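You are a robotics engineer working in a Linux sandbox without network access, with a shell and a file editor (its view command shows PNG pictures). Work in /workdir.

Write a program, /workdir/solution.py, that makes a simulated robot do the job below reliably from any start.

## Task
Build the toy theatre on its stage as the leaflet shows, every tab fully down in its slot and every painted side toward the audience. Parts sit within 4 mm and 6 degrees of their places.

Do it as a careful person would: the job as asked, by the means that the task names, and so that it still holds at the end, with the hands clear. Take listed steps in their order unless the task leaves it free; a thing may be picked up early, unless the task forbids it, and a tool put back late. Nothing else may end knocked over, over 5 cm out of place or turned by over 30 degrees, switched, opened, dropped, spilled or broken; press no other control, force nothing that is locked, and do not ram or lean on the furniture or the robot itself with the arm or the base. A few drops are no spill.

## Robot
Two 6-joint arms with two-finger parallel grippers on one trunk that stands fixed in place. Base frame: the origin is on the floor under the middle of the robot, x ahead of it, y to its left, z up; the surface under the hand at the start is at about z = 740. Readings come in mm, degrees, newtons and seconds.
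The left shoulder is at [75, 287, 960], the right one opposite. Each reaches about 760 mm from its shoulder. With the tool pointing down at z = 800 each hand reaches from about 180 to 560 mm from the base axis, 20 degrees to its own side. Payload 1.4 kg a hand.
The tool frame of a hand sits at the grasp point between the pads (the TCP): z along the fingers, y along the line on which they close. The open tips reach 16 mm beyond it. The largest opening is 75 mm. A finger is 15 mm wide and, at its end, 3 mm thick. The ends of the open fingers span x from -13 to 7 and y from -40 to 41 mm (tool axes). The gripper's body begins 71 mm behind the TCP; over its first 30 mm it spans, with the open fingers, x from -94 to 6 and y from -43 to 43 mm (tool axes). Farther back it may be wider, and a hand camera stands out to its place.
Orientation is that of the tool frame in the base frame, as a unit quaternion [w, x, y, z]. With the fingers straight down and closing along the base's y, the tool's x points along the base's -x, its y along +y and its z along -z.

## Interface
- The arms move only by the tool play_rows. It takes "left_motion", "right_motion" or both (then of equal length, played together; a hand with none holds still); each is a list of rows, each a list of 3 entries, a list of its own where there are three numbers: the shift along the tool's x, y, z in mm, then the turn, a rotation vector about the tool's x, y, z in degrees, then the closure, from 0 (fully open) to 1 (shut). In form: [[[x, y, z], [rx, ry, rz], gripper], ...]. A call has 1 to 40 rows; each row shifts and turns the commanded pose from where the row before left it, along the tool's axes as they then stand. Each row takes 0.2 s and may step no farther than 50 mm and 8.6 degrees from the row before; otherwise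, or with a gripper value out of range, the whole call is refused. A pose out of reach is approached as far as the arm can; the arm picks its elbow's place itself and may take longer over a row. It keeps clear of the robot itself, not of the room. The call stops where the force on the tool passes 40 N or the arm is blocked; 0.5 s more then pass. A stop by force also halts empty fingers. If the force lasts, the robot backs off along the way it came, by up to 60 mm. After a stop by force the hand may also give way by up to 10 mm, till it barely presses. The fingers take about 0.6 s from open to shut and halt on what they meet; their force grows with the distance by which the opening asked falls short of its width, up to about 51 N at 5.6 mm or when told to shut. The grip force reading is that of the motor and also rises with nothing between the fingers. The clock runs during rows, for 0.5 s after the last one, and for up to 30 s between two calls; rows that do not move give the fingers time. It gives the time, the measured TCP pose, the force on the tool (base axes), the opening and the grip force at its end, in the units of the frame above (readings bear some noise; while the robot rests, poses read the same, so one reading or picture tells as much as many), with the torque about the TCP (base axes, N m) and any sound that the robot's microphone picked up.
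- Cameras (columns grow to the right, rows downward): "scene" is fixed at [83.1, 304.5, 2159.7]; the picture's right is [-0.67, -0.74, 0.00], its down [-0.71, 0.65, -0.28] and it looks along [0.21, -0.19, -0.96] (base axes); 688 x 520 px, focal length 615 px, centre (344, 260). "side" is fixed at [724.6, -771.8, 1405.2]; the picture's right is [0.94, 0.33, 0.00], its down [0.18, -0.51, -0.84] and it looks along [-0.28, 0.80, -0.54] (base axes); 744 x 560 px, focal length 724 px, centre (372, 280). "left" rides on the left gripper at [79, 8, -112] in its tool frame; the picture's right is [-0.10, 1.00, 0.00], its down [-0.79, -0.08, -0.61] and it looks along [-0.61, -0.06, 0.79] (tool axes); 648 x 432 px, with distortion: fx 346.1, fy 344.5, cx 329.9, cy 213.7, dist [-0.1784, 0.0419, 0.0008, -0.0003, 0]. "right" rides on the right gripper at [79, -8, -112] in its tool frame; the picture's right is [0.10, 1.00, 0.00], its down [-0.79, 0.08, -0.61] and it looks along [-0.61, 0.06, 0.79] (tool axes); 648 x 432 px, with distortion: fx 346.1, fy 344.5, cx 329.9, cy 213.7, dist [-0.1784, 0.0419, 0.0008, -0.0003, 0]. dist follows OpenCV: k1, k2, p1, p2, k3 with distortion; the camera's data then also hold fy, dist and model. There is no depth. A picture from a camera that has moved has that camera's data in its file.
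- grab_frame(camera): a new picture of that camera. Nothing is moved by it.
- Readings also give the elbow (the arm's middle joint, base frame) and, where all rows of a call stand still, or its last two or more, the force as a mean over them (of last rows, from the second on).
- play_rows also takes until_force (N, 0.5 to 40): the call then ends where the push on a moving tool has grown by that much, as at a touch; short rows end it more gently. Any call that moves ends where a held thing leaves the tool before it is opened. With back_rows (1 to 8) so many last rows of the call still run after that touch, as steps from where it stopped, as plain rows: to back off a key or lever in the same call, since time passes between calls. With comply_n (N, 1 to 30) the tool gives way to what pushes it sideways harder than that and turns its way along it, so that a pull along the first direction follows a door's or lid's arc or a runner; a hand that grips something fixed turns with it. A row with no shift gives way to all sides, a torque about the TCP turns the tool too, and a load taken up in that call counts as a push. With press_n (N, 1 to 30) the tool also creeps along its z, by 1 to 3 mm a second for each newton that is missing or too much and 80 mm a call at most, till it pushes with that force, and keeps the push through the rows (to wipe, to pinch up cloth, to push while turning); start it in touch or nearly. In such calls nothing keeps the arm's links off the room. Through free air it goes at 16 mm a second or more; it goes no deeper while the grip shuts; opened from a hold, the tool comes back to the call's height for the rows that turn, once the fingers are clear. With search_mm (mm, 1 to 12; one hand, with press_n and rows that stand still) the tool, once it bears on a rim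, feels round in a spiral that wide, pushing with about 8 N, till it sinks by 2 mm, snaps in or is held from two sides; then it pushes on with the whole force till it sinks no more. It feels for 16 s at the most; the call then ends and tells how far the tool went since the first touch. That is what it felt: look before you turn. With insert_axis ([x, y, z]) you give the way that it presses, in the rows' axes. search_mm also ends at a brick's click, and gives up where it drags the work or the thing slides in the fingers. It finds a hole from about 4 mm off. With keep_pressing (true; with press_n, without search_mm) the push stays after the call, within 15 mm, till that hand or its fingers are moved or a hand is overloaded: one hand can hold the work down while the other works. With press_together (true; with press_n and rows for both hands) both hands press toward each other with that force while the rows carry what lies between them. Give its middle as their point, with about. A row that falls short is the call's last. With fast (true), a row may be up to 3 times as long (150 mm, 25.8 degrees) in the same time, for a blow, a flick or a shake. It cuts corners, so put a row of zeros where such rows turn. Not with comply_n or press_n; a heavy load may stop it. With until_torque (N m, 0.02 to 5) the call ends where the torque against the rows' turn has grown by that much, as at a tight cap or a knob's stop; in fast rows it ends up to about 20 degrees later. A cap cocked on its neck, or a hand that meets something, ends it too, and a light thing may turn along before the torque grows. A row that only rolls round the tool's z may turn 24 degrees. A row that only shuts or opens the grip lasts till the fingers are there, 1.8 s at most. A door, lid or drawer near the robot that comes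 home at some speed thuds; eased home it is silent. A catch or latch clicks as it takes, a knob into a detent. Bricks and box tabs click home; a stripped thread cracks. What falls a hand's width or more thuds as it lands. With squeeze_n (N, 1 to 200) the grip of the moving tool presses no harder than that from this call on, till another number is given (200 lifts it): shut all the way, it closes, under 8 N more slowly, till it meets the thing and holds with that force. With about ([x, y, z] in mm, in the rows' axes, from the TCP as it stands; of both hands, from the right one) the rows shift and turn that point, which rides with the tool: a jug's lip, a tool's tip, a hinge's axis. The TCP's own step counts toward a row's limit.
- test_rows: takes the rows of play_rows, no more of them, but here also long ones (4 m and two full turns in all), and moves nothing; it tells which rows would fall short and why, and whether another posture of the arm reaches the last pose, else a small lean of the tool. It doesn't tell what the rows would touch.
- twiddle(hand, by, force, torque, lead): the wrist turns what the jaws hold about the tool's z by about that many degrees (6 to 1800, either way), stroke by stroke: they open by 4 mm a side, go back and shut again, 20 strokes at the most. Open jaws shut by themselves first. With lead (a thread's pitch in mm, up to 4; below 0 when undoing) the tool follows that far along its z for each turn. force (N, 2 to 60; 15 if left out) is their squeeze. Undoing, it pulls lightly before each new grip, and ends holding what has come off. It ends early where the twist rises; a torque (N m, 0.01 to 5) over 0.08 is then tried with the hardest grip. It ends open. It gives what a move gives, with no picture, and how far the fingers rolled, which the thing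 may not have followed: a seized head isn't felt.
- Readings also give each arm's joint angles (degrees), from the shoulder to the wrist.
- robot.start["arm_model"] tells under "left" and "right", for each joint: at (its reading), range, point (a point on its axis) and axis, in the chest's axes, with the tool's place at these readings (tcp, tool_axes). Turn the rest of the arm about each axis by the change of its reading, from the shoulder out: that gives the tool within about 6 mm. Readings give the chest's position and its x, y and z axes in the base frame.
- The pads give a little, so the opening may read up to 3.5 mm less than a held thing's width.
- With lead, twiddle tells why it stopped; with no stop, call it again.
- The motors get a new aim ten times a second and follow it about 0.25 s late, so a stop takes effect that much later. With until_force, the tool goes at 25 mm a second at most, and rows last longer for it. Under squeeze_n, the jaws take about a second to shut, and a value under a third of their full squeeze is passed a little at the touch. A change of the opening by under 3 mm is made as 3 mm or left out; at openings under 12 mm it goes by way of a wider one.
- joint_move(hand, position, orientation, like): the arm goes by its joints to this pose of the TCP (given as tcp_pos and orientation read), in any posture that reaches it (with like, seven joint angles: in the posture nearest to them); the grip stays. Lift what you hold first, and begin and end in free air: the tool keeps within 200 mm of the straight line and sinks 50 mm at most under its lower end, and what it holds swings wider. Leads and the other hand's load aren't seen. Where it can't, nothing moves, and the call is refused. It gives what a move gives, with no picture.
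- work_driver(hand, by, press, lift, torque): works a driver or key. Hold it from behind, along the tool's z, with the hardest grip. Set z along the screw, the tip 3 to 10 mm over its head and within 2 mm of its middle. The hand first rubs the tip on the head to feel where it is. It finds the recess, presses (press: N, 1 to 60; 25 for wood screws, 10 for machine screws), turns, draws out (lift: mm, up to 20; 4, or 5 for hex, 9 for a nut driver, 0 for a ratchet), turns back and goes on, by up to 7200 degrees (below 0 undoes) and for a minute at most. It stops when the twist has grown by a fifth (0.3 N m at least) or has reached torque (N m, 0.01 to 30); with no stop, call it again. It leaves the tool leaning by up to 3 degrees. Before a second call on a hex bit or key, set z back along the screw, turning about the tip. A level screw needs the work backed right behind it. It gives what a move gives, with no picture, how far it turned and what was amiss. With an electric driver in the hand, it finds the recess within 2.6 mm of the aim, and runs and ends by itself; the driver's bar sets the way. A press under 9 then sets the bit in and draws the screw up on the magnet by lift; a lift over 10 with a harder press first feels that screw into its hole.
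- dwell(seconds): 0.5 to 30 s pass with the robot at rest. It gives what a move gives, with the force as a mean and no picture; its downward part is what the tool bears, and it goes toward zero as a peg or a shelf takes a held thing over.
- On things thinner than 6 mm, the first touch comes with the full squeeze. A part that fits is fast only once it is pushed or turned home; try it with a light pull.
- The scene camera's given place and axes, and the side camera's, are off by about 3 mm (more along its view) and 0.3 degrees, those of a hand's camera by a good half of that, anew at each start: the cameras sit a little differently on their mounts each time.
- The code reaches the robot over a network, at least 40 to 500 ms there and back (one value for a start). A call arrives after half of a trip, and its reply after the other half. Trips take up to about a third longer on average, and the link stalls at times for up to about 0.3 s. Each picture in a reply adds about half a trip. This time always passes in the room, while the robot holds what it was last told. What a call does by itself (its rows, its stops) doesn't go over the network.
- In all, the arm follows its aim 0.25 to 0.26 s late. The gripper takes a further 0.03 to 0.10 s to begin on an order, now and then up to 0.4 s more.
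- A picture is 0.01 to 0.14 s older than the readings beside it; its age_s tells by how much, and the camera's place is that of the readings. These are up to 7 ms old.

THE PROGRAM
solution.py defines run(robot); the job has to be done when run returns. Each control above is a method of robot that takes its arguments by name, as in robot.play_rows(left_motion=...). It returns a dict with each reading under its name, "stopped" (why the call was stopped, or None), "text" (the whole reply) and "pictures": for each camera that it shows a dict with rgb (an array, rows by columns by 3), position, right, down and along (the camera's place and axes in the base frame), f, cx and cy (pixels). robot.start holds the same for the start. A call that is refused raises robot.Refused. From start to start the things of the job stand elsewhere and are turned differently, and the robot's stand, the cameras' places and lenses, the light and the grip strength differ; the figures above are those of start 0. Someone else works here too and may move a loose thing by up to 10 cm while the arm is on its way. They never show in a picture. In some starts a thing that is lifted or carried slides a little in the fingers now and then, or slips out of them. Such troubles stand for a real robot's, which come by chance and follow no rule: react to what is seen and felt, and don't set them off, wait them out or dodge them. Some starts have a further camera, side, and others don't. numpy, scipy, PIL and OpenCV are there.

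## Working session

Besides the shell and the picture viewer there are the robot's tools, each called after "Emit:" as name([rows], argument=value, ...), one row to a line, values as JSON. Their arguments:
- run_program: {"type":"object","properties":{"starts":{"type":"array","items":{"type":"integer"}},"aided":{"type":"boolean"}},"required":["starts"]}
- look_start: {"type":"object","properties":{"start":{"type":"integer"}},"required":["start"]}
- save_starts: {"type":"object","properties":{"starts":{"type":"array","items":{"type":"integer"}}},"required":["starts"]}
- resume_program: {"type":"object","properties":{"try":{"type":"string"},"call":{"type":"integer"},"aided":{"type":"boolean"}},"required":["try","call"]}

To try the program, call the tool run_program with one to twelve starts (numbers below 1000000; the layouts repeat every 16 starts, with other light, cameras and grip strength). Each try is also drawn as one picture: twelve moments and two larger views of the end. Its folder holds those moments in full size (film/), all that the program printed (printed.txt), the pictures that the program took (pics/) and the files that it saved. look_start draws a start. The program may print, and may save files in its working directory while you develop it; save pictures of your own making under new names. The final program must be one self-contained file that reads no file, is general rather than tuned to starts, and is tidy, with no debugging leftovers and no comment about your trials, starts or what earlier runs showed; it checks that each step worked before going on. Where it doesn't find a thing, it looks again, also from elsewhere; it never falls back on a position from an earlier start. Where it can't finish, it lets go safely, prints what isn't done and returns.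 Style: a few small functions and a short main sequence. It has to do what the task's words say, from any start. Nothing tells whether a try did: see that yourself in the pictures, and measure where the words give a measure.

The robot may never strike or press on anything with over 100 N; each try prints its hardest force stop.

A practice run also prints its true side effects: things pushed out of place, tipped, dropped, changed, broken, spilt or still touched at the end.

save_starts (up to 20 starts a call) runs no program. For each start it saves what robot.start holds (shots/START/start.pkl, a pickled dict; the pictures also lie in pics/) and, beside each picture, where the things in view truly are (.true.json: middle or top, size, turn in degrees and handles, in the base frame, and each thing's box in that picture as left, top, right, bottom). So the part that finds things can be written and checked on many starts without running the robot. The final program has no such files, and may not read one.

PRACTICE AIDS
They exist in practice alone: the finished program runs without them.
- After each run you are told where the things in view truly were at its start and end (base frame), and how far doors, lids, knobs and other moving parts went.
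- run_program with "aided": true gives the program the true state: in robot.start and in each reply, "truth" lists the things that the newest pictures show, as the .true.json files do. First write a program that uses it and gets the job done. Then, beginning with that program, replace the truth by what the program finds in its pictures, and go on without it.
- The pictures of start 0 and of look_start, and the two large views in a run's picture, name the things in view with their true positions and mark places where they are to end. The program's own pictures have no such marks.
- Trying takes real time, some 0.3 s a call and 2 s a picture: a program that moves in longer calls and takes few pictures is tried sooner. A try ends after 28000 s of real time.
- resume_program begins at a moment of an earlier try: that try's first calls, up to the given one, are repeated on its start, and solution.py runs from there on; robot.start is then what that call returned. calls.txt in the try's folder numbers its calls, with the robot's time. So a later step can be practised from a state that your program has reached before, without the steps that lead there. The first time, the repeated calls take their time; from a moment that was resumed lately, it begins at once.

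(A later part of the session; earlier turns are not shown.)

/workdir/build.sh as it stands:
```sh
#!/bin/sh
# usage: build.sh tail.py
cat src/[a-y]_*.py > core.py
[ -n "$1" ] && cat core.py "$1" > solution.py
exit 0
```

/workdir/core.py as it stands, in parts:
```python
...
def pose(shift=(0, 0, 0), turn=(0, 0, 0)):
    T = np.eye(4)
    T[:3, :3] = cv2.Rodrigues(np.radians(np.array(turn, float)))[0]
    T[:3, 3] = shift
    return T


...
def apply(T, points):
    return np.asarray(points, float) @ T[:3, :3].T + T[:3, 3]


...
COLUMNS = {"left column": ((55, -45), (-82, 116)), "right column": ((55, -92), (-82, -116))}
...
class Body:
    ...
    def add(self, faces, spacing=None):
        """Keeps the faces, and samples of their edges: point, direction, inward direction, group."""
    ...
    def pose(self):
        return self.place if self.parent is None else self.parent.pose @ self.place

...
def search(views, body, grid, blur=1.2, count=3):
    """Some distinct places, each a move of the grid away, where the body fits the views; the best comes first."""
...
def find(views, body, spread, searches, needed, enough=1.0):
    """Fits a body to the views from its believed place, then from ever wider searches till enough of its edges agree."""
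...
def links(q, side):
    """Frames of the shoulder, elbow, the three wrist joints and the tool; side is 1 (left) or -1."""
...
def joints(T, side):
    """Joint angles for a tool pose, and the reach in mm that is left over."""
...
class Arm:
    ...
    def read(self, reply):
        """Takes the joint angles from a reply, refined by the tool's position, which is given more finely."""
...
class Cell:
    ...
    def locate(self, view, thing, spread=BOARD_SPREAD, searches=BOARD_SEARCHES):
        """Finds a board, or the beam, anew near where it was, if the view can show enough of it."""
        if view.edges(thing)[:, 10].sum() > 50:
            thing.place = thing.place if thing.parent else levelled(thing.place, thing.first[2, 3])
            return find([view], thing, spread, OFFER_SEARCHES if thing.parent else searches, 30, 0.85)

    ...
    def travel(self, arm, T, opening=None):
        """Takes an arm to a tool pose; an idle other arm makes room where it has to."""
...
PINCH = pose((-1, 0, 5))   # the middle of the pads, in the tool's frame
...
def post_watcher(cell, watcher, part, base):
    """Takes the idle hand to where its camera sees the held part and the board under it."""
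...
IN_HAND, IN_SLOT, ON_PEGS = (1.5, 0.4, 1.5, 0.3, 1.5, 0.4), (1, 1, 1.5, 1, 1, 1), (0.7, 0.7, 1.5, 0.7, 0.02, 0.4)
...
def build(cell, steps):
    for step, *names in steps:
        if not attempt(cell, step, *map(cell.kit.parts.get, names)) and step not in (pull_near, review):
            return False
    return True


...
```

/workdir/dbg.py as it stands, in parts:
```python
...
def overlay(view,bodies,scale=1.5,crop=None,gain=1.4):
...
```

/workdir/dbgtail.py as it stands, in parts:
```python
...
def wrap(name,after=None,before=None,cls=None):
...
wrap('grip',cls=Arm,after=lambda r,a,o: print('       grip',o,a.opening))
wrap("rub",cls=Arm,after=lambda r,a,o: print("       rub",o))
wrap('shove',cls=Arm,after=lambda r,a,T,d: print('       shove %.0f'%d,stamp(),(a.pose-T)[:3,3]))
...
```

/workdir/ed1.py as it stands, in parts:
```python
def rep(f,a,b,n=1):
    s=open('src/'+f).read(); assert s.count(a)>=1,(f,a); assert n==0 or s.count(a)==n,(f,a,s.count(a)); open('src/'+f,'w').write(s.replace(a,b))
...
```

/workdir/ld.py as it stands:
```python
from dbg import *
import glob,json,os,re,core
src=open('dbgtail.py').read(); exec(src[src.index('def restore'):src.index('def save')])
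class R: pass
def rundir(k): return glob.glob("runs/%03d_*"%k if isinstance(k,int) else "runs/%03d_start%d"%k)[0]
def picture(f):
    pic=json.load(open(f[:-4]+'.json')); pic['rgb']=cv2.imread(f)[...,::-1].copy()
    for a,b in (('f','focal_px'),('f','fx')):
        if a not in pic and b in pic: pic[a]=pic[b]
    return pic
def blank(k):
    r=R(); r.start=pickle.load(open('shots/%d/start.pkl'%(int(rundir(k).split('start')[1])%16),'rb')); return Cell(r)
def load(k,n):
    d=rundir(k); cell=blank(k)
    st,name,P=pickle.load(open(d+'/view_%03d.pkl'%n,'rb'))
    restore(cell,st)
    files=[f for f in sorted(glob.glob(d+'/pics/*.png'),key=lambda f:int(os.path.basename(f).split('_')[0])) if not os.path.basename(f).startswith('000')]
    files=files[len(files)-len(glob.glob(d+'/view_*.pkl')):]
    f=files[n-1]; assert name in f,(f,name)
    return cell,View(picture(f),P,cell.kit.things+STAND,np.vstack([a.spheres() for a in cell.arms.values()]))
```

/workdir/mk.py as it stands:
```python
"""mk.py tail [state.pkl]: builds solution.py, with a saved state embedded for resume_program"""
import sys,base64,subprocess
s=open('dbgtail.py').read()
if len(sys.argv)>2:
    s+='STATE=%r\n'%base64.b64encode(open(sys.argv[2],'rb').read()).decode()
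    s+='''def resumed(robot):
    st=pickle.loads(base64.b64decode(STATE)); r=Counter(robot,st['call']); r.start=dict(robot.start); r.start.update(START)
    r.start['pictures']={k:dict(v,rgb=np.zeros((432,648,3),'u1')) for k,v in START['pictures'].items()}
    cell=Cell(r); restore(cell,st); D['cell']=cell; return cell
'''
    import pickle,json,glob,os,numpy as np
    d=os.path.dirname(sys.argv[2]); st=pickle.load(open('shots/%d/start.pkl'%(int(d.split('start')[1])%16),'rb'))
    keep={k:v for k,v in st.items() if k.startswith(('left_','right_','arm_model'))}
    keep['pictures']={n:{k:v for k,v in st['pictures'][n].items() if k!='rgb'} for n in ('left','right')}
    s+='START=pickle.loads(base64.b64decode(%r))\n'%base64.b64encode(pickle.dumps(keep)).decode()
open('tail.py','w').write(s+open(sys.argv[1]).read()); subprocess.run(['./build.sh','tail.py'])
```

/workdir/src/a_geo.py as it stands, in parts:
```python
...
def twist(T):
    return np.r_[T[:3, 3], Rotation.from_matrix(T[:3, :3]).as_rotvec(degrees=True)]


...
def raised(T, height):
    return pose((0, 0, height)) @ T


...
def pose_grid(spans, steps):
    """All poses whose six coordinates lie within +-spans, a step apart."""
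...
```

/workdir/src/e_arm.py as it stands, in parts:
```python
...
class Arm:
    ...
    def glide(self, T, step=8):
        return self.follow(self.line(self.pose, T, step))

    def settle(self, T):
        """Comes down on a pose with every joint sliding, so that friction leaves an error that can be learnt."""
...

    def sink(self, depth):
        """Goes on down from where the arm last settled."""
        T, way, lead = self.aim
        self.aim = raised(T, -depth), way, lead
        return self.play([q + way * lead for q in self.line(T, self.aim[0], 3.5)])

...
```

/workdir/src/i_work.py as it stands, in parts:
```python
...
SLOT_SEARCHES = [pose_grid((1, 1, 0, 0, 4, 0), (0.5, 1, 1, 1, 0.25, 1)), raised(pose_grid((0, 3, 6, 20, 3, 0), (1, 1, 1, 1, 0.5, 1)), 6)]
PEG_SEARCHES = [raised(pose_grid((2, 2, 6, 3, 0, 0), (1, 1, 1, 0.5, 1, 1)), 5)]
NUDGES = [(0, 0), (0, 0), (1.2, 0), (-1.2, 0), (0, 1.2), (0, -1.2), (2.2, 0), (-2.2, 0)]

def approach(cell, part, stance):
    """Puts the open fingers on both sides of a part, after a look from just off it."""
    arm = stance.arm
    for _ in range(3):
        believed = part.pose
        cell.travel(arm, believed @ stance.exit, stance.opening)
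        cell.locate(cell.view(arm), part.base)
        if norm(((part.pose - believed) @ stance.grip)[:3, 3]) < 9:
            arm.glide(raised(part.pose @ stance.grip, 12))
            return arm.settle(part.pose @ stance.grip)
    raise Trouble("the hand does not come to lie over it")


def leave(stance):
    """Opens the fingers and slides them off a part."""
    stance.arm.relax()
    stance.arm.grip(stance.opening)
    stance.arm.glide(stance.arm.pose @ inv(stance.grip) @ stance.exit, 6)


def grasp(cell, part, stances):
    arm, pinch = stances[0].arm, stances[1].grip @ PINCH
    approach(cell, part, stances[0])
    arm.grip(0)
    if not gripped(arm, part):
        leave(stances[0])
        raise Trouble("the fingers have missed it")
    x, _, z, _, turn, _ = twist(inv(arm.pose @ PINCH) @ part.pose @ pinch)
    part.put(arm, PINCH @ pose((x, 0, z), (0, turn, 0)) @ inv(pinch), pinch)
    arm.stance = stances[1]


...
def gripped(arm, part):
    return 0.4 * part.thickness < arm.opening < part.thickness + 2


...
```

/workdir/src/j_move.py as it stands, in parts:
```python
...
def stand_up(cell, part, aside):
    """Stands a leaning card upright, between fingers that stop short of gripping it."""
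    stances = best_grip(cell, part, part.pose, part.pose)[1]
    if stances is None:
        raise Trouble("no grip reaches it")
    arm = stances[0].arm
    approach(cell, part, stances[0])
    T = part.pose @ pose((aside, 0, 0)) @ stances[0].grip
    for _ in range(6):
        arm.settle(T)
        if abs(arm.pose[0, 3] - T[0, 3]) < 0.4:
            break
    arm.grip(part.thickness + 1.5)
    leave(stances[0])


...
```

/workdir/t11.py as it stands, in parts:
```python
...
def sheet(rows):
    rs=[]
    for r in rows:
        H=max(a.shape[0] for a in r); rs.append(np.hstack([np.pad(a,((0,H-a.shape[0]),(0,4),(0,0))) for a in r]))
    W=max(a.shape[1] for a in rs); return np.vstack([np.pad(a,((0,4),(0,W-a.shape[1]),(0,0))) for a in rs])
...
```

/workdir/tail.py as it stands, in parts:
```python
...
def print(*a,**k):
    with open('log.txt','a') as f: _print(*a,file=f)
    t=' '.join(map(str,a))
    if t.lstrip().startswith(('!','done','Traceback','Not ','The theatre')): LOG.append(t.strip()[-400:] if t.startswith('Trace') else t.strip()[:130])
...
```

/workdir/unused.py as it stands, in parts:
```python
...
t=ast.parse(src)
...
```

```bash
cd /workdir; sed -n 340,347p runs/046_start204/calls.txt | cut -c1-300; cat > t112.py <<'E'
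from ld import *
cell,v=load((46,204),60)
rack=cell.kit.racks[-1]; lady=cell.kit.parts['lady']; arm=cell.arms[-1]
cell.locate(v,rack)
print('lady',(lady.pose@lady.middle)[:3,3],'pinch',apply(lady.pose,(0,0,36)))
print('pose',arm.pose[:3,3],'reading',arm.reading[:3,3], arm.offsets)
from scipy.spatial.transform import Rotation as Ro
T=pose((356.7,-259.8,804.2)); T[:3,:3]=Ro.from_quat([-0.657,0.669,0.262,0.229]).as_matrix()
q=joints(T,-1)[0]; P=links(q+arm.offsets,-1)[-1]
print('true est',P[:3,3],(P@PINCH)[:3,3])
im=overlay(v,[rack]) if 'overlay' in globals() else None
if im is not None: cv2.imwrite('v/a.png',im)
E
python3 t112.py; grep -n "^def " dbg.py
```

```text
340 926.4 s grab_frame
341 929.2 s play_rows
342 929.4 s grab_frame
343 932.1 s play_rows
344 934.3 s play_rows
345 935.8 s play_rows
346 937.9 s play_rows
347 947.0 s play_rows
lady [ 362.09 -254.85  786.59] pinch [ 362.15 -254.77  797.09]
pose [ 363.01 -242.05  848.77] reading [ 359.3 -244.5  851.7] [ 0.93 -0.03  0.45 -1.54  0.84 -1.94]
true est [ 360.19 -257.52  801.3 ] [ 359.98 -253.56  798.09]
4:def overlay(view,bodies,scale=1.5,crop=None,gain=1.4):
14:def sheet(ims,n):
18:def plane(view,o,a,b,na,nb):
```

```bash
cd /workdir; cat src/a_geo.py | sed -n 20,70p; cat > t113.py <<'E'
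from ld import *
import time
HOLE=[raised(pose_grid((0,0,2,21,21,0),(1,1,2,0.7,0.7,1)),2)]
ims=[]
for s in (186,200,201,203,204,215):
    L=open('runs/046_start%d/log.txt'%s).read().split('\n')
    done=set()
    for i,l in enumerate(L):
        m=re.match(r'   pick (\w+ column)',l)
        if m and m[1] not in done:
            done.add(m[1])
            j=next(k for k in range(i,len(L)) if 'insert' in L[k]); n=int(re.search(r' p(\d+)',L[j])[1])
            cell,v=load((46,s),n); part=cell.kit.parts[m[1]]
            f=cell.locate(v,part.base); p0=part.place; t=time.time()
            try:
                fit=find([v],part,IN_SLOT,HOLE,12); print(s,m[1],n,f and (round(f.count),round(f.share,2)),round(fit.count),round(fit.share,2),twist(inv(p0)@part.place).round(1),apply(inv(p0)@part.place,(0,0,105)).round(1),round(time.time()-t,1))
            except Trouble as e: print(s,m[1],n,e)
            ims.append(overlay(v,[part],0.6))
cv2.imwrite('v/a.png',sheet(ims,3))
E
python3 t113.py
```

```text
def pose(shift=(0, 0, 0), turn=(0, 0, 0)):
    T = np.eye(4)
    T[:3, :3] = cv2.Rodrigues(np.radians(np.array(turn, float)))[0]
    T[:3, 3] = shift
    return T


def twist(T):
    return np.r_[T[:3, 3], Rotation.from_matrix(T[:3, :3]).as_rotvec(degrees=True)]


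def apply(T, points):
    return np.asarray(points, float) @ T[:3, :3].T + T[:3, 3]


def unit(v):
    return v / (norm(v, axis=-1, keepdims=True) + 1e-12)


def raised(T, height):
    return pose((0, 0, height)) @ T


def levelled(T, z):
    """The pose at this height, tipped till the axis of it that is nearly vertical is so."""
    tip = np.degrees(np.cross(T[:3, :3] @ np.rint(T[2, :3]), (0, 0, 1)))
    return pose((T[0, 3], T[1, 3], z), tip) @ pose(-T[:3, 3]) @ T


def pose_grid(spans, steps):
    """All poses whose six coordinates lie within +-spans, a step apart."""
    axes = [np.arange(-int(span / step), int(span / step) + 1) * step for span, step in zip(spans, steps)]
    x = np.stack(np.meshgrid(*axes), -1).reshape(-1, 6)
    grid = np.tile(np.eye(4), (len(x), 1, 1))
    grid[:, :3, :3] = Rotation.from_rotvec(x[:, 3:], degrees=True).as_matrix()
    grid[:, :3, 3] = x[:, :3]
    return grid


def turn_x(a):
    return pose(turn=(a, 0, 0))


def turn_y(a):
    return pose(turn=(0, a, 0))


def turn_z(a):
    return pose(turn=(0, 0, a))


186 left column 128 None 42 0.67 [ 0.4 -0.  -1.9 -0.4  0.3 -0.2] [  1.    0.6 103.1] 0.6
186 right column 135 (150, np.float64(0.85)) 111 0.64 [ 0.6  0.2 -2.5 -0.3  0.7  0.4] [  1.9   0.8 102.5] 0.8
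200 left column 142 the left column is not seen where it should be
200 right column 149 (148, np.float64(0.85)) 106 0.68 [ 0.7  0.8 -1.4 -0.2  0.2  0.3] [  1.2   1.2 103.6] 0.8
201 left column 123 (74, np.float64(0.84)) 78 0.71 [ 0.6  0.2 -0.3 -0.2  0.3 -0.4] [  1.2   0.6 104.7] 0.6
201 right column 130 (158, np.float64(0.87)) 113 0.66 [ 0.9  0.9 -1.8  0.1  0.4  0.1] [  1.6   0.8 103.2] 0.8
203 left column 140 the left column is not seen where it should be
203 right column 147 (152, np.float64(0.86)) 113 0.68 [ 1.   0.8 -1.7  0.1  0.3  0.2] [  1.6   0.5 103.3] 0.8
204 left column 146 the left column is not seen where it should be
215 left column 129 None 67 0.68 [-0.7 -0.2  6.9  0.9  2.3  0.1] [  3.5  -1.8 111.8] 0.6
215 right column 136 (125, np.float64(0.83)) 91 0.65 [ 0.5  0.9 -1.5 -0.2  0.5  0.2] [  1.4   1.3 103.5] 0.8
```

View /workdir/v/a.png

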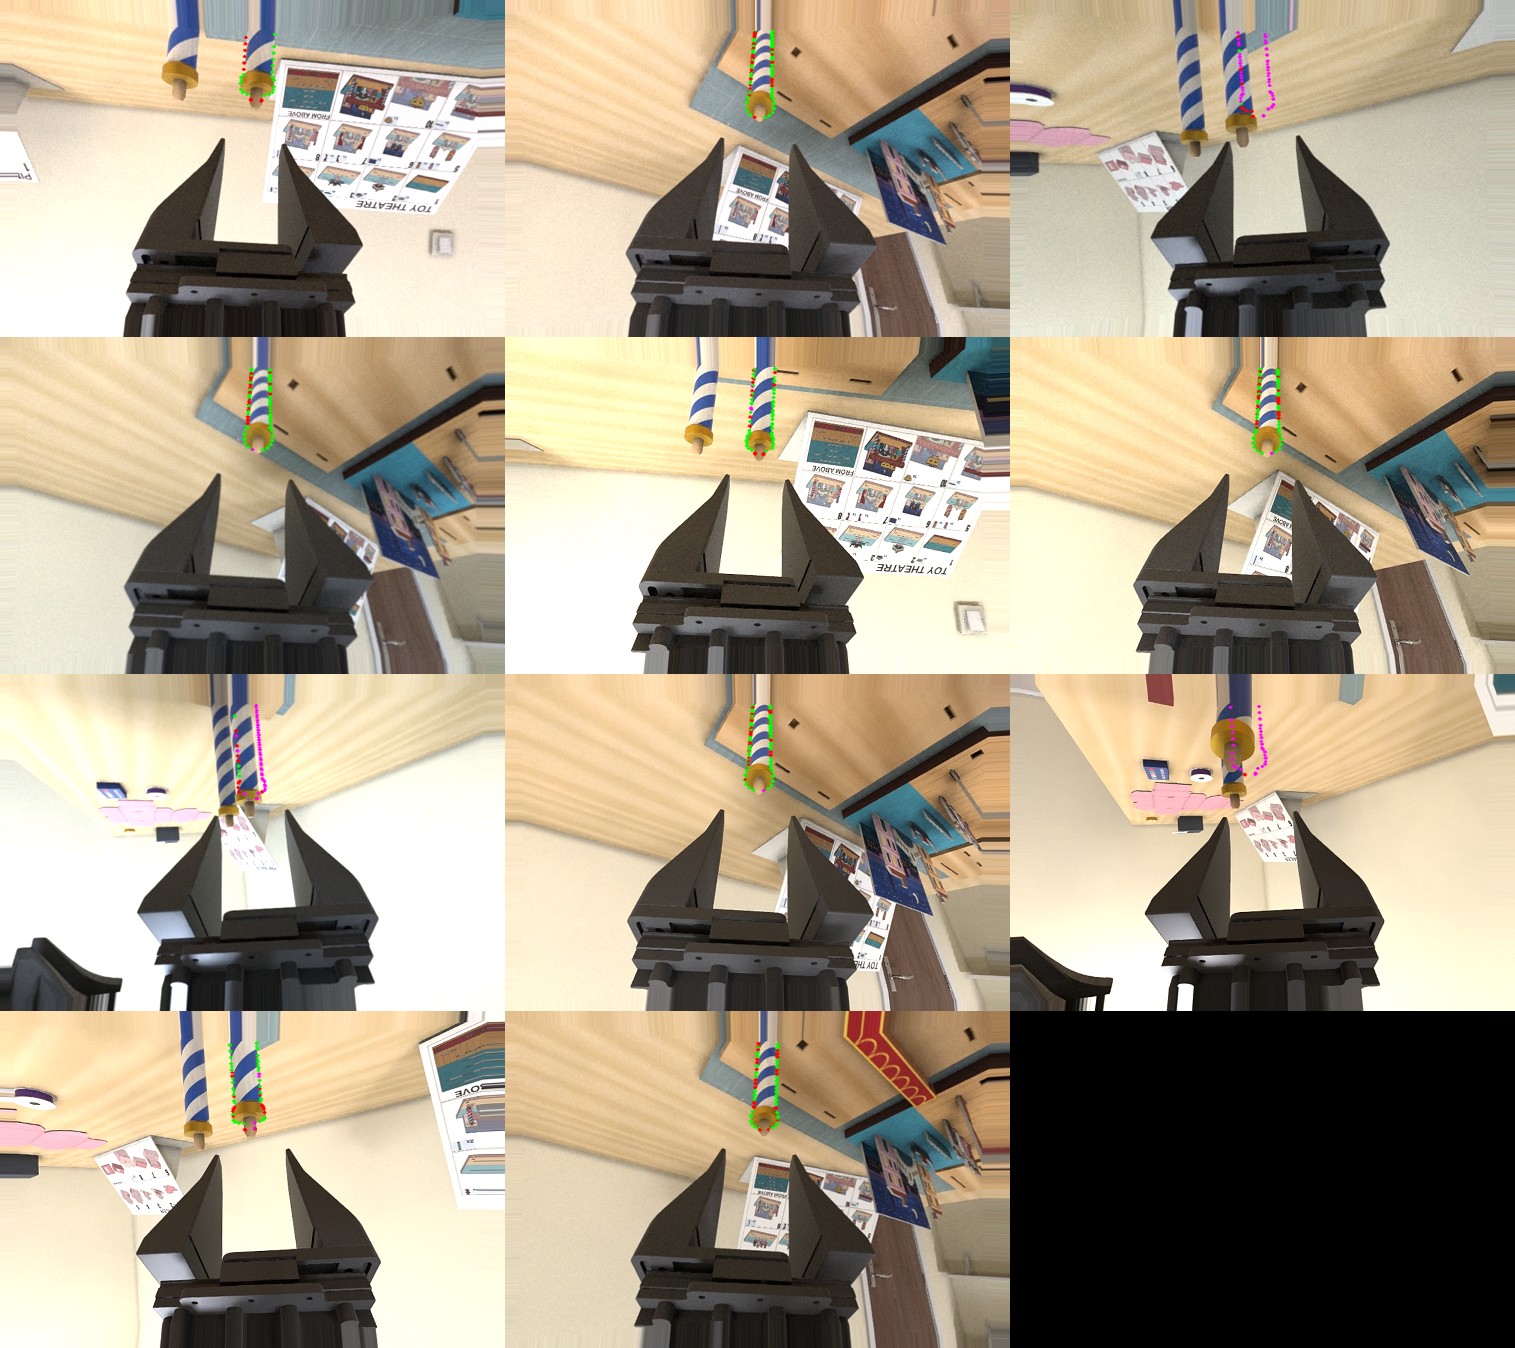

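```bash
cd /workdir; cat > t114.py <<'E'
import glob,re,collections
C=collections.defaultdict(list); G=collections.defaultdict(list)
for f in sorted(glob.glob('runs/04[0-6]_*/log.txt')+glob.glob('runs/03[5-9]_*/log.txt')):
    L=[l for l in open(f).read().split('\n') if 'YAW' not in l]
    for i,l in enumerate(L):
        m=re.match(r'   pick (.*) t\d+ c\d+ p\d+ r\d+ (\w+) cost (\S+)',l)
        if m:
            loc=None
            for k in L[i+1:]:
                mm=re.search(r'loc v\d+ .* n(\d+) (\S+)|fit v\d+ beam n(\d+)',k)
                if mm: loc=int(mm[1] or mm[3])
                if 'grip 0' in k: G[m[1]].append(float(k.split()[-1])); break
                if 'TROUBLE' in k: break
            C[m[1],m[2]].append(loc)
for k,v in sorted(C.items()): print(k,len(v),'blind',sum(x is None for x in v),'few',sum(x is not None and x<70 for x in v))
for k,v in G.items(): print(k,sorted(v)[:4],sorted(v)[-3:])
E
python3 t114.py
```

```text
('backdrop', 'left') 44 blind 0 few 0
('beam', 'left') 61 blind 0 few 0
('beam', 'right') 21 blind 1 few 0
('bridge', 'left') 44 blind 0 few 1
('clown', 'left') 19 blind 0 few 0
('clown', 'right') 25 blind 0 few 0
('crest', 'left') 18 blind 0 few 0
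('crest', 'right') 26 blind 0 few 0
('doctor', 'left') 6 blind 0 few 0
('doctor', 'right') 38 blind 0 few 3
('gondola', 'left') 41 blind 0 few 0
('gondola', 'right') 3 blind 0 few 0
('harlequin', 'left') 13 blind 0 few 0
('harlequin', 'right') 31 blind 0 few 5
('lady', 'right') 44 blind 0 few 0
('left column', 'left') 20 blind 16 few 0
('left column', 'right') 26 blind 11 few 0
('left curtain', 'left') 8 blind 0 few 0
('left curtain', 'right') 42 blind 4 few 26
('orange house', 'left') 44 blind 0 few 1
('pink house', 'left') 44 blind 0 few 0
('pink house', 'right') 1 blind 0 few 0
('right column', 'right') 41 blind 0 few 0
('right curtain', 'right') 42 blind 0 few 0
('wave', 'left') 44 blind 0 few 3
bridge [2.0, 2.1, 2.1, 2.2] [2.4, 2.4, 2.4]
gondola [2.0, 2.0, 2.0, 2.0] [2.3, 2.3, 2.3]
wave [1.9, 1.9, 2.0, 2.0] [2.4, 2.5, 2.6]
beam [0.0, 21.3, 21.3, 21.3] [23.6, 23.7, 23.7]
harlequin [2.0, 2.1, 2.1, 2.1] [2.5, 2.6, 2.6]
lady [2.1, 2.1, 2.2, 2.2] [2.4, 2.4, 2.4]
clown [2.0, 2.0, 2.0, 2.0] [2.3, 2.4, 2.4]
doctor [1.9, 1.9, 1.9, 2.0] [2.2, 2.3, 2.3]
pink house [1.9, 1.9, 1.9, 1.9] [2.2, 2.2, 2.3]
orange house [1.9, 1.9, 1.9, 2.0] [2.2, 2.3, 2.3]
backdrop [2.0, 2.1, 2.2, 2.2] [2.4, 2.4, 2.4]
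left curtain [1.9, 1.9, 1.9, 2.0] [2.3, 2.3, 2.3]
right curtain [1.9, 1.9, 1.9, 2.0] [2.3, 2.3, 2.4]
left column [0.0, 0.0, 0.0, 0.0] [19.2, 19.2, 19.2]
right column [17.9, 17.9, 18.2, 18.2] [18.7, 18.7, 18.8]
crest [2.0, 2.0, 2.0, 2.0] [2.3, 2.3, 2.3]
```

```bash
cd /workdir; for s in 186 200 201 203 215; do echo $s; grep "YAW.*column" runs/046_start$s/log.txt | grep -v "travel', 'go'" | sed "s/'//g" | cut -c1-130 | tail -n +3 | head -14; done
```

```text
186
   YAW c65 play right column 2 tilt 0 [532.0, -322.0, 829.0] [pull_near, pull, shove, play, send]
   YAW c328 play left column 25 tilt 0 [481.0, -276.0, 829.0] [carry, pick, grasp, grip, send]
   YAW c328 play right column -8 tilt 0 [481.0, -323.0, 829.0] [carry, pick, grasp, grip, send]
200
201
203
215
   YAW c559 play left column 2 tilt 1 [370.0, 268.0, 840.0] [insert, rub, follow, play, send]
```

```bash
cd /workdir; cp -r src src_ctx14a; cat > e23.py <<'E'
from ed1 import *
rep('src/e_arm.py','''    def sink(self, depth):''','''    def centre(self, T, allowed):
        """Settles on a pose till the fingers are evenly spaced about it."""
        for _ in range(6):
            self.settle(T)
            if abs((inv(T) @ self.pose)[1, 3]) < allowed:
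                break

    def sink(self, depth):''')
rep('src/j_move.py','''    T = part.pose @ pose((aside, 0, 0)) @ stances[0].grip
    for _ in range(6):
        arm.settle(T)
        if abs(arm.pose[0, 3] - T[0, 3]) < 0.4:
            break
''','''    arm.centre(part.pose @ pose((aside, 0, 0)) @ stances[0].grip, 0.4)
''')
rep('src/i_work.py','''PEG_SEARCHES =''','''HOLE_SEARCHES = [raised(pose_grid((0, 0, 2, 21, 21, 0), (1, 1, 2, 0.7, 0.7, 1)), 2)]
PEG_SEARCHES =''')
rep('src/i_work.py','''def approach(cell, part, stance):''','''def sight(cell, arm, part):
    """Finds a part's board anew with this hand's camera, and how a column leans in it; tells whether the board is in view."""
    view = cell.view(arm)
    fit = cell.locate(view, part.base)
    if fit and part.name in COLUMNS:
        with contextlib.suppress(Trouble):
            find([view], part, IN_SLOT, HOLE_SEARCHES, 30)
    return fit


def approach(cell, part, stance):''')
rep('src/i_work.py','''        cell.locate(cell.view(arm), part.base)
        if norm(((part.pose - believed) @ stance.grip)[:3, 3]) < 9:
            arm.glide(raised(part.pose @ stance.grip, 12))
            return arm.settle(part.pose @ stance.grip)
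''','''        if not sight(cell, arm, part):
            post_watcher(cell, arm, part, part.base)
            sight(cell, arm, part)
            believed = part.pose
            cell.travel(arm, believed @ stance.exit)
        if norm(((part.pose - believed) @ stance.grip)[:3, 3]) < 9:
            arm.glide(raised(part.pose @ stance.grip, 12))
            return arm.centre(part.pose @ stance.grip, 0.7)
''')
rep('src/i_work.py','''    if not gripped(arm, part):
        leave(stances[0])''','''    if not gripped(arm, part) or arm.opening < part.thickness - 5:
        leave(stances[0])''')
E
cat ed1.py; python3 e23.py; ./build.sh; python3 unused.py; grep -n "def sight" -A12 src/g_survey.py | head -30; cat fake.py | head -60
```

```text
def rep(f,a,b,n=1):
    s=open('src/'+f).read(); assert s.count(a)>=1,(f,a); assert n==0 or s.count(a)==n,(f,a,s.count(a)); open('src/'+f,'w').write(s.replace(a,b))
def between(f,a,b,new):
    s=open('src/'+f).read(); i=s.index(a); j=s.index(b,i) if b else len(s); open('src/'+f,'w').write(s[:i]+new+s[j:])
140
33:def sighting(cell, arm, thing):
34-    """The arm's joint readings and its camera's pose as seen from a board, or None."""
35-    view, known = cell.view(arm), thing.place
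36-    pivot = inv(known) @ view.pose
37-    thing.place = search([view], thing, pivot @ pose_grid((0, 0, 0, 9, 9, 6), (1, 1, 1, 0.5, 0.5, 1.5)) @ inv(pivot), 2)[0]
38-    Fit([view], thing, (20, 20, 20, 5, 5, 5))
39-    fit = Fit([view], thing, (20, 20, 20, 5, 5, 5))
40-    seen, thing.place = known @ inv(thing.place) @ view.pose, known
41-    return (arm, arm.motors, inv(cell.kit.stage.place) @ seen) if fit.count > 80 and fit.share > 0.7 else None
42-
43-
44-def survey_pose(cell, arm, x, y, z, tilt, pitch, roll):
45-    """A tool pose over the arm's own side of the kit, drawn back till it is within reach."""
"""offline stand-in for the robot: perfect arms, no pictures"""
from dbg import *
import core
LAY=[(485,40),(388,21),(490,-4),(392,112),(388,46),(446,-85),(429,57),(480,154),(484,132),(439,-2),(523,52),(439,112),(529,111),(431,18),(386,22),(377,71)]
BEAMS={5:(-218,118,1),7:(-215,160,1),12:(-172,82,0),4:(-180,-32,0),13:(-152,0,0)}
class R: pass
def make(li,xy=None):
    r=R(); r.start=pickle.load(open(f'shots/{li}/start.pkl','rb')); cell=Cell(r); kit=cell.kit
    kit.lay_out(pose((*(xy or LAY[li]),771)))
    x,y,roll=BEAMS.get(li,(-152,0,0)); kit.beam.place=turn_z(180)@turn_y(90) if roll else pose(); kit.lay_beam(kit.lying(kit.stage.place@pose((x,y,0))))
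    for a in cell.arms.values(): a.motors=joints(home(a.side),a.side)[0]; a.adjust(a.offsets,a.eye); a.command=a.reading; a.opening=a.asked=20
    return cell
def play(self,commands,**o):
    self.rows=getattr(self,'rows',0)+len(commands); self.motors=commands[-1]; self.opening=self.asked; self.adjust(self.offsets,self.eye)
def grip(self,o): self.asked=self.opening=o
def gname(G):
    z=G[:3,2]; return 'pinch(%.0f,%.0f) z=(%.2f,%.2f,%.2f) cam(%.1f,%.1f)'%(*apply(G,(-1,0,5))[1:],*z,*G[:2,0])
def fake():
    Arm.play=play; core.FRICTION[:]=0; Arm.grip=grip; core.gripped=lambda *a:True
    Cell.view=lambda s,a=None:None; Cell.locate=lambda *a:None; Cell.anchor=lambda *a:None; core.find=lambda *a:None
    core.spot_beam=lambda *a:None; core.beam_evidence=lambda v,T:1; Cell.locate=lambda *a:True
if __name__=='__main__':
  import sys,traceback
  fake(); Q=[0]; V='-v' in sys.argv
  for li in map(int,[a for a in sys.argv[1:] if a[0]!='-']):
    cell=make(li); print('layout',li,LAY[li],end='\n' if V else ' '); kit=cell.kit
    o=core.next_move
    def np_(cell,part):
        t=time.time(); r=o(cell,part); c,(h,s),st=r
        if st is None: return r
        arm,G=st[0].arm,st[0].grip
        if Q[0]: pass
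        elif V: print('  %-14s'%part.name,arm.name,'->',h.name,s[:2,3],'cost %.1f'%c,gname(G),'open',[x.opening for x in st],'%.1fs'%(time.time()-t),end=' ')
        else: print('%s:%s%.0f'%(part.name[:4] if ' ' not in part.name else part.name[0]+part.name.split()[1][:3],arm.name[0].upper(),c),end=' ')
        return r
    core.next_move=np_
    for f,n,*more in [(lambda c,p:inspect_beam(c),'beam')]+[s for s in STEPS if len(s)>1]+[(lambda c,b: b in c.pulled and push_back(c,b),b) for b in kit.boards]+[(straighten,'backdrop')]:
        t=time.time(); r0=[getattr(a,'rows',0) for a in cell.arms.values()]; p=kit.parts.get(n,n)
        try:
            b=p.parent; x0=b and b.place[0,3]; b0=kit.beam.place; Q[0]=f is pull_near; f(cell,p,*[kit.parts[m] for m in more])
            if f is pull_near and x0!=b.place[0,3]: print('[pull %s %.0f%s]'%(b.name,x0-b.place[0,3],' parked' if norm(b0-kit.beam.place)>5 else ''),end=' ')
        except Trouble as e:
            print('\n   !!',f.__name__,p.name,'TROUBLE',e,[fr.name for fr in traceback.extract_tb(e.__traceback__)][1:],end=' ')
            if f in(set_part,set_beam): p.put(*kit.goal(p))
            for a in cell.arms.values(): a.motors=joints(home(a.side),a.side)[0]; a.adjust(a.offsets,a.eye)
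        if V: print('| %.1fs rows'%(time.time()-t),[getattr(a,'rows',0)-x for a,x in zip(cell.arms.values(),r0)])
    core.next_move=o; print(flush=True)Traceback (most recent call last):
  File "/workdir/e23.py", line 2, in <module>
    rep('src/e_arm.py','''    def sink(self, depth):''','''    def centre(self, T, allowed):
    ~~~^^^^^^^^^^^^^^^^^^^^^^^^^^^^^^^^^^^^^^^^^^^^^^^^^^^^^^^^^^^^^^^^^^^^^^^^^^^^^^^^^^^^^
            """Settles on a pose till the fingers are evenly spaced about it."""
            ^^^^^^^^^^^^^^^^^^^^^^^^^^^^^^^^^^^^^^^^^^^^^^^^^^^^^^^^^^^^^^^^^^^^
    ...<4 lines>...
    
    
        def sink(self, depth):''')
        ^^^^^^^^^^^^^^^^^^^^^^^^^^
  File "/workdir/ed1.py", line 2, in rep
    s=open('src/'+f).read(); assert s.count(a)>=1,(f,a); assert n==0 or s.count(a)==n,(f,a,s.count(a)); open('src/'+f,'w').write(s.replace(a,b))
      ~~~~^^^^^^^^^^
FileNotFoundError: [Errno 2] No such file or directory: 'src/src/e_arm.py'
```

```bash
cd /workdir; sed -i "s#'src/#'#; s/sight(/take_aim(/g" e23.py; python3 e23.py; ./build.sh; python3 unused.py
python3 - <<'E'
s=open('dbgtail.py').read()
s=s.replace('''wrap("rub",''','''wrap('centre',cls=Arm,after=lambda r,a,T,d: print('       centre',a.landings+1,(inv(T)@a.pose)[:3,3]))
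wrap('take_aim',after=lambda r,cell,arm,part: r or print('       blind',part.name))
wrap("rub",''')
open('dbgtail.py','w').write(s)
E
cat > tail8.py <<'E'
def main(robot):
    cell=resumed(robot)
    for a in cell.arms.values(): a.stance=None
    def truth(*a): print('   TRUTH',[(t['centre'],t['yaw'],t['tilt']) for t in cell.robot.last.get('truth') or [] if 'column' in t['name']])
    wrap('grip',cls=Arm,after=truth,before=truth)
    wrap('centre',cls=Arm,before=lambda a,*b: cell.view(a))
    build(cell,[(set_part,'left column'),(set_part,'right column')])
E
python3 mk.py tail8.py runs/046_start204/st_669_left_column.pkl
```

```text
140
```

Emit:
resume_program(try="046_start204", call=669, aided=true)

```text
start 204: the program ran to its end; ended at 2007 s after 65 calls; force stops 0; side effects: none; picture: runs/050_start204/film.png
truly, at the start (base frame, mm): toy stage middle [530.0, 111.0, 760.0], turned -89.0 degrees; cream bridge middle [499.0, 443.0, 795.0], turned -89.0 degrees; black gondola middle [446.0, 339.0, 781.0], turned -89.0 degrees; teal wave strip middle [389.0, 433.0, 771.0], turned -89.0 degrees; red harlequin figure middle [455.0, -200.0, 791.0], turned -89.0 degrees; pink lady figure middle [455.0, -257.0, 791.0], turned -89.0 degrees; white clown figure middle [453.0, -89.0, 794.0], turned -89.0 degrees; black doctor figure middle [454.0, -145.0, 792.0], turned -89.0 degrees; orange house middle [556.0, 323.0, 822.0], turned -89.0 degrees; pink house middle [555.0, 414.0, 822.0], turned -89.0 degrees; blue backdrop middle [612.0, 394.0, 829.0], turned -89.0 degrees; left red curtain middle [618.0, -100.0, 822.0], turned -89.0 degrees; right red curtain middle [619.0, -179.0, 822.0], turned -89.0 degrees; gold mask crest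 middle [399.0, -173.0, 784.0], turned -89.0 degrees; striped column middle [565.0, -215.0, 829.0], turned -89.0 degrees; striped column middle [566.0, -262.0, 829.0], turned -89.0 degrees
truly, at the end (base frame, mm): toy stage middle [437.0, 113.0, 760.0], turned -89.0 degrees; cream bridge middle [495.0, 114.0, 800.0], turned -89.0 degrees; black gondola middle [467.0, 113.0, 786.0], turned -89.0 degrees; teal wave strip middle [438.0, 112.0, 776.0], turned -89.0 degrees; red harlequin figure middle [409.0, 166.0, 796.0], turned -88.0 degrees; pink lady figure middle [410.0, 129.0, 796.0], turned -89.0 degrees; white clown figure middle [411.0, 94.0, 799.0], turned -89.0 degrees; black doctor figure middle [412.0, 57.0, 797.0], turned -88.0 degrees; orange house middle [492.0, 198.0, 827.0], turned -89.0 degrees; pink house middle [497.0, 30.0, 827.0], turned -89.0 degrees; blue backdrop middle [523.0, 114.0, 834.0], turned -89.0 degrees; left red curtain middle [384.0, 204.0, 827.0], turned -89.0 degrees; right red curtain middle [385.0, 20.0, 827.0], turned -89.0 degrees; gold mask crest middle [300.0, -172.0, 784.0], turned -89.0 degrees; striped column middle [352.0, 227.0, 834.0], turned -71.0 degrees; striped column middle [357.0, -5.0, 834.0], turned -71.0 degrees
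done t2006 c734 p18 r1124
```

```bash
cd /workdir; grep -v " tab " runs/050_start204/log.txt | cut -c1-170 | head -70; cat > t115.py <<'E'
from ld import *
import sys
ims=[]
for n in map(int,sys.argv[3:]):
    cell,v=load((int(sys.argv[1]),int(sys.argv[2])),n)
    ims.append(overlay(v,[cell.kit.parts[c] for c in COLUMNS],0.7))
cv2.imwrite('v/a.png',sheet(ims,3))
E
python3 t115.py 50 204 1 2 3
```

```text
== left column t0 c669 p0 r921
   pick left column t0 c669 p0 r922 left cost 11.9 pinch(0,105) z=(0.38,-0.66,-0.64) open 47
       blind left column
       post 1.00
       loc v2 right rack n113 0.85 at[-97.   -0.7   5.2  -0.8   0.1   0.3]
     fit v2 left col n158 0.78 mv[  1.3  -0.5   3.9 -11.2 -11.1   0.3]
       centre 1 [5.9 0.3 0.4]
   TRUTH [([454.0, -202.0, 830.0], -75.0, 16), ([468.0, -262.0, 829.0], -72.0, 0)]
       grip 0 18.3
   TRUTH [([456.0, -201.0, 830.0], -74.0, 15), ([468.0, -262.0, 829.0], -72.0, 0)]
   insert t1859 c683 p3 r961 stage [-82. 116.   0.]
       post 0.75
       loc v4 stage n155 0.92 at[-93.8   2.   -2.1  -0.    0.2   0.4]
       loc v5 stage n130 0.90 at[-92.9   6.4   2.4   0.6   0.1   0.1]
     fit v5 left col n168 0.72 mv[-2.   0.8 -0.5  0.2  0.8  0.1]
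       loc v6 stage n148 0.92 at[-94.6   0.9  -1.9  -0.1   0.2   0.3]
       loc v7 stage n118 0.91 at[-92.9   5.5   2.1   0.5   0.1   0.1]
     fit v7 left col n153 0.72 mv[-1.  -0.5  0.1 -0.1  0.4  0.1]
   TRUTH [([353.0, 226.0, 834.0], -71.0, 1), ([467.0, -261.0, 829.0], -72.0, 0)]
       grip 47 46.4
   TRUTH [([352.0, 226.0, 834.0], -71.0, 0), ([467.0, -261.0, 829.0], -72.0, 0)]
       loc v8 stage n91 0.86 at[-93.1   2.2  -2.   -0.    0.2   0.4]
       loc v9 stage n129 0.88 at[-92.8   4.7   1.8   0.4   0.1   0.1]
     fit v9 left col n234 0.70 mv[-0.2  0.1  0.4  0.3 -0.  -0.3]
   released left column True [-0.2  0.1  0.4  0.3 -0.  -0.3]
== right column t1922 c703 p9 r1039
   pick right column t1922 c703 p9 r1040 right cost 5.5 pinch(0,105) z=(0.30,0.17,-0.94) open 47
       loc v10 right rack n139 0.84 at[-100.4    0.3   -2.6   -0.5    0.2    0.1]
     fit v10 right co n99 0.65 mv[ 1.4  0.8 -0.2  0.4 -0.6  0.1]
       loc v11 right rack n138 0.83 at[-100.3    0.5   -2.6   -0.6    0.1    0.1]
     fit v11 right co n97 0.58 mv[ 0.6  0.5 -2.  -0.2  0.6  0.1]
       centre 4 [ 0.1  0.2 -0.9]
   TRUTH [([352.0, 227.0, 834.0], -71.0, 0), ([467.0, -261.0, 829.0], -72.0, 0)]
       grip 0 18.3
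   TRUTH [([352.0, 227.0, 834.0], -71.0, 0), ([467.0, -261.0, 829.0], -72.0, 0)]
   insert t1959 c716 p12 r1065 stage [ -82. -116.    0.]
       post 0.72
       loc v13 stage n289 0.95 at[-94.2   4.7   0.4   0.1   0.1   0.5]
       loc v14 stage n102 0.90 at[-91.8   2.2  -0.7  -0.5   0.2   0.5]
     fit v14 right co n187 0.71 mv[-2.1  0.1  2.   0.   0.4 -0. ]
       loc v15 stage n305 0.96 at[-94.    5.4   0.3   0.1   0.1   0.5]
       loc v16 stage n100 0.88 at[-91.6   2.4  -0.7  -0.5   0.3   0.5]
     fit v16 right co n222 0.85 mv[-0.6  1.   0.4  0.3 -0.  -0. ]
   TRUTH [([352.0, 227.0, 834.0], -71.0, 0), ([357.0, -5.0, 834.0], -71.0, 0)]
       grip 47 47.2
   TRUTH [([352.0, 227.0, 834.0], -71.0, 0), ([357.0, -5.0, 834.0], -71.0, 0)]
       loc v17 stage n240 0.90 at[-91.8   3.8  -0.2   0.2   0.1   0.3]
       loc v18 stage n96 0.86 at[-91.7   2.7  -0.5  -0.5   0.2   0.6]
     fit v18 right co n302 0.77 mv[-0.3 -0.   0.4 -0.1 -0.1  0.3]
   released right column True [-0.3 -0.   0.4 -0.1 -0.1  0.3]
done t2006 c734 p18 r1124
```

View /workdir/v/a.png

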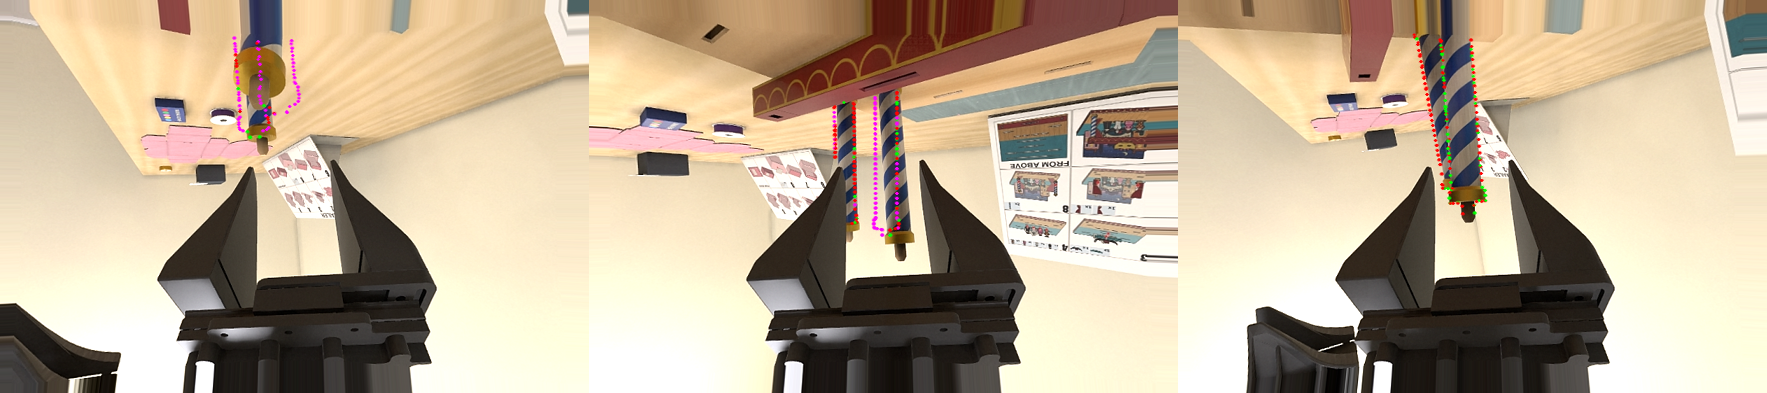

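```bash
cd /workdir; cat > e24.py <<'E'
from ed1 import *
rep('e_arm.py','''            if abs((inv(T) @ self.pose)[1, 3]) < allowed:''','''            if all(np.abs((inv(T) @ self.pose)[:3, 3]) < (2.5, allowed, 2.5)):''')
E
python3 e24.py; python3 mk.py tail0.py
```

```text
(no output)
```

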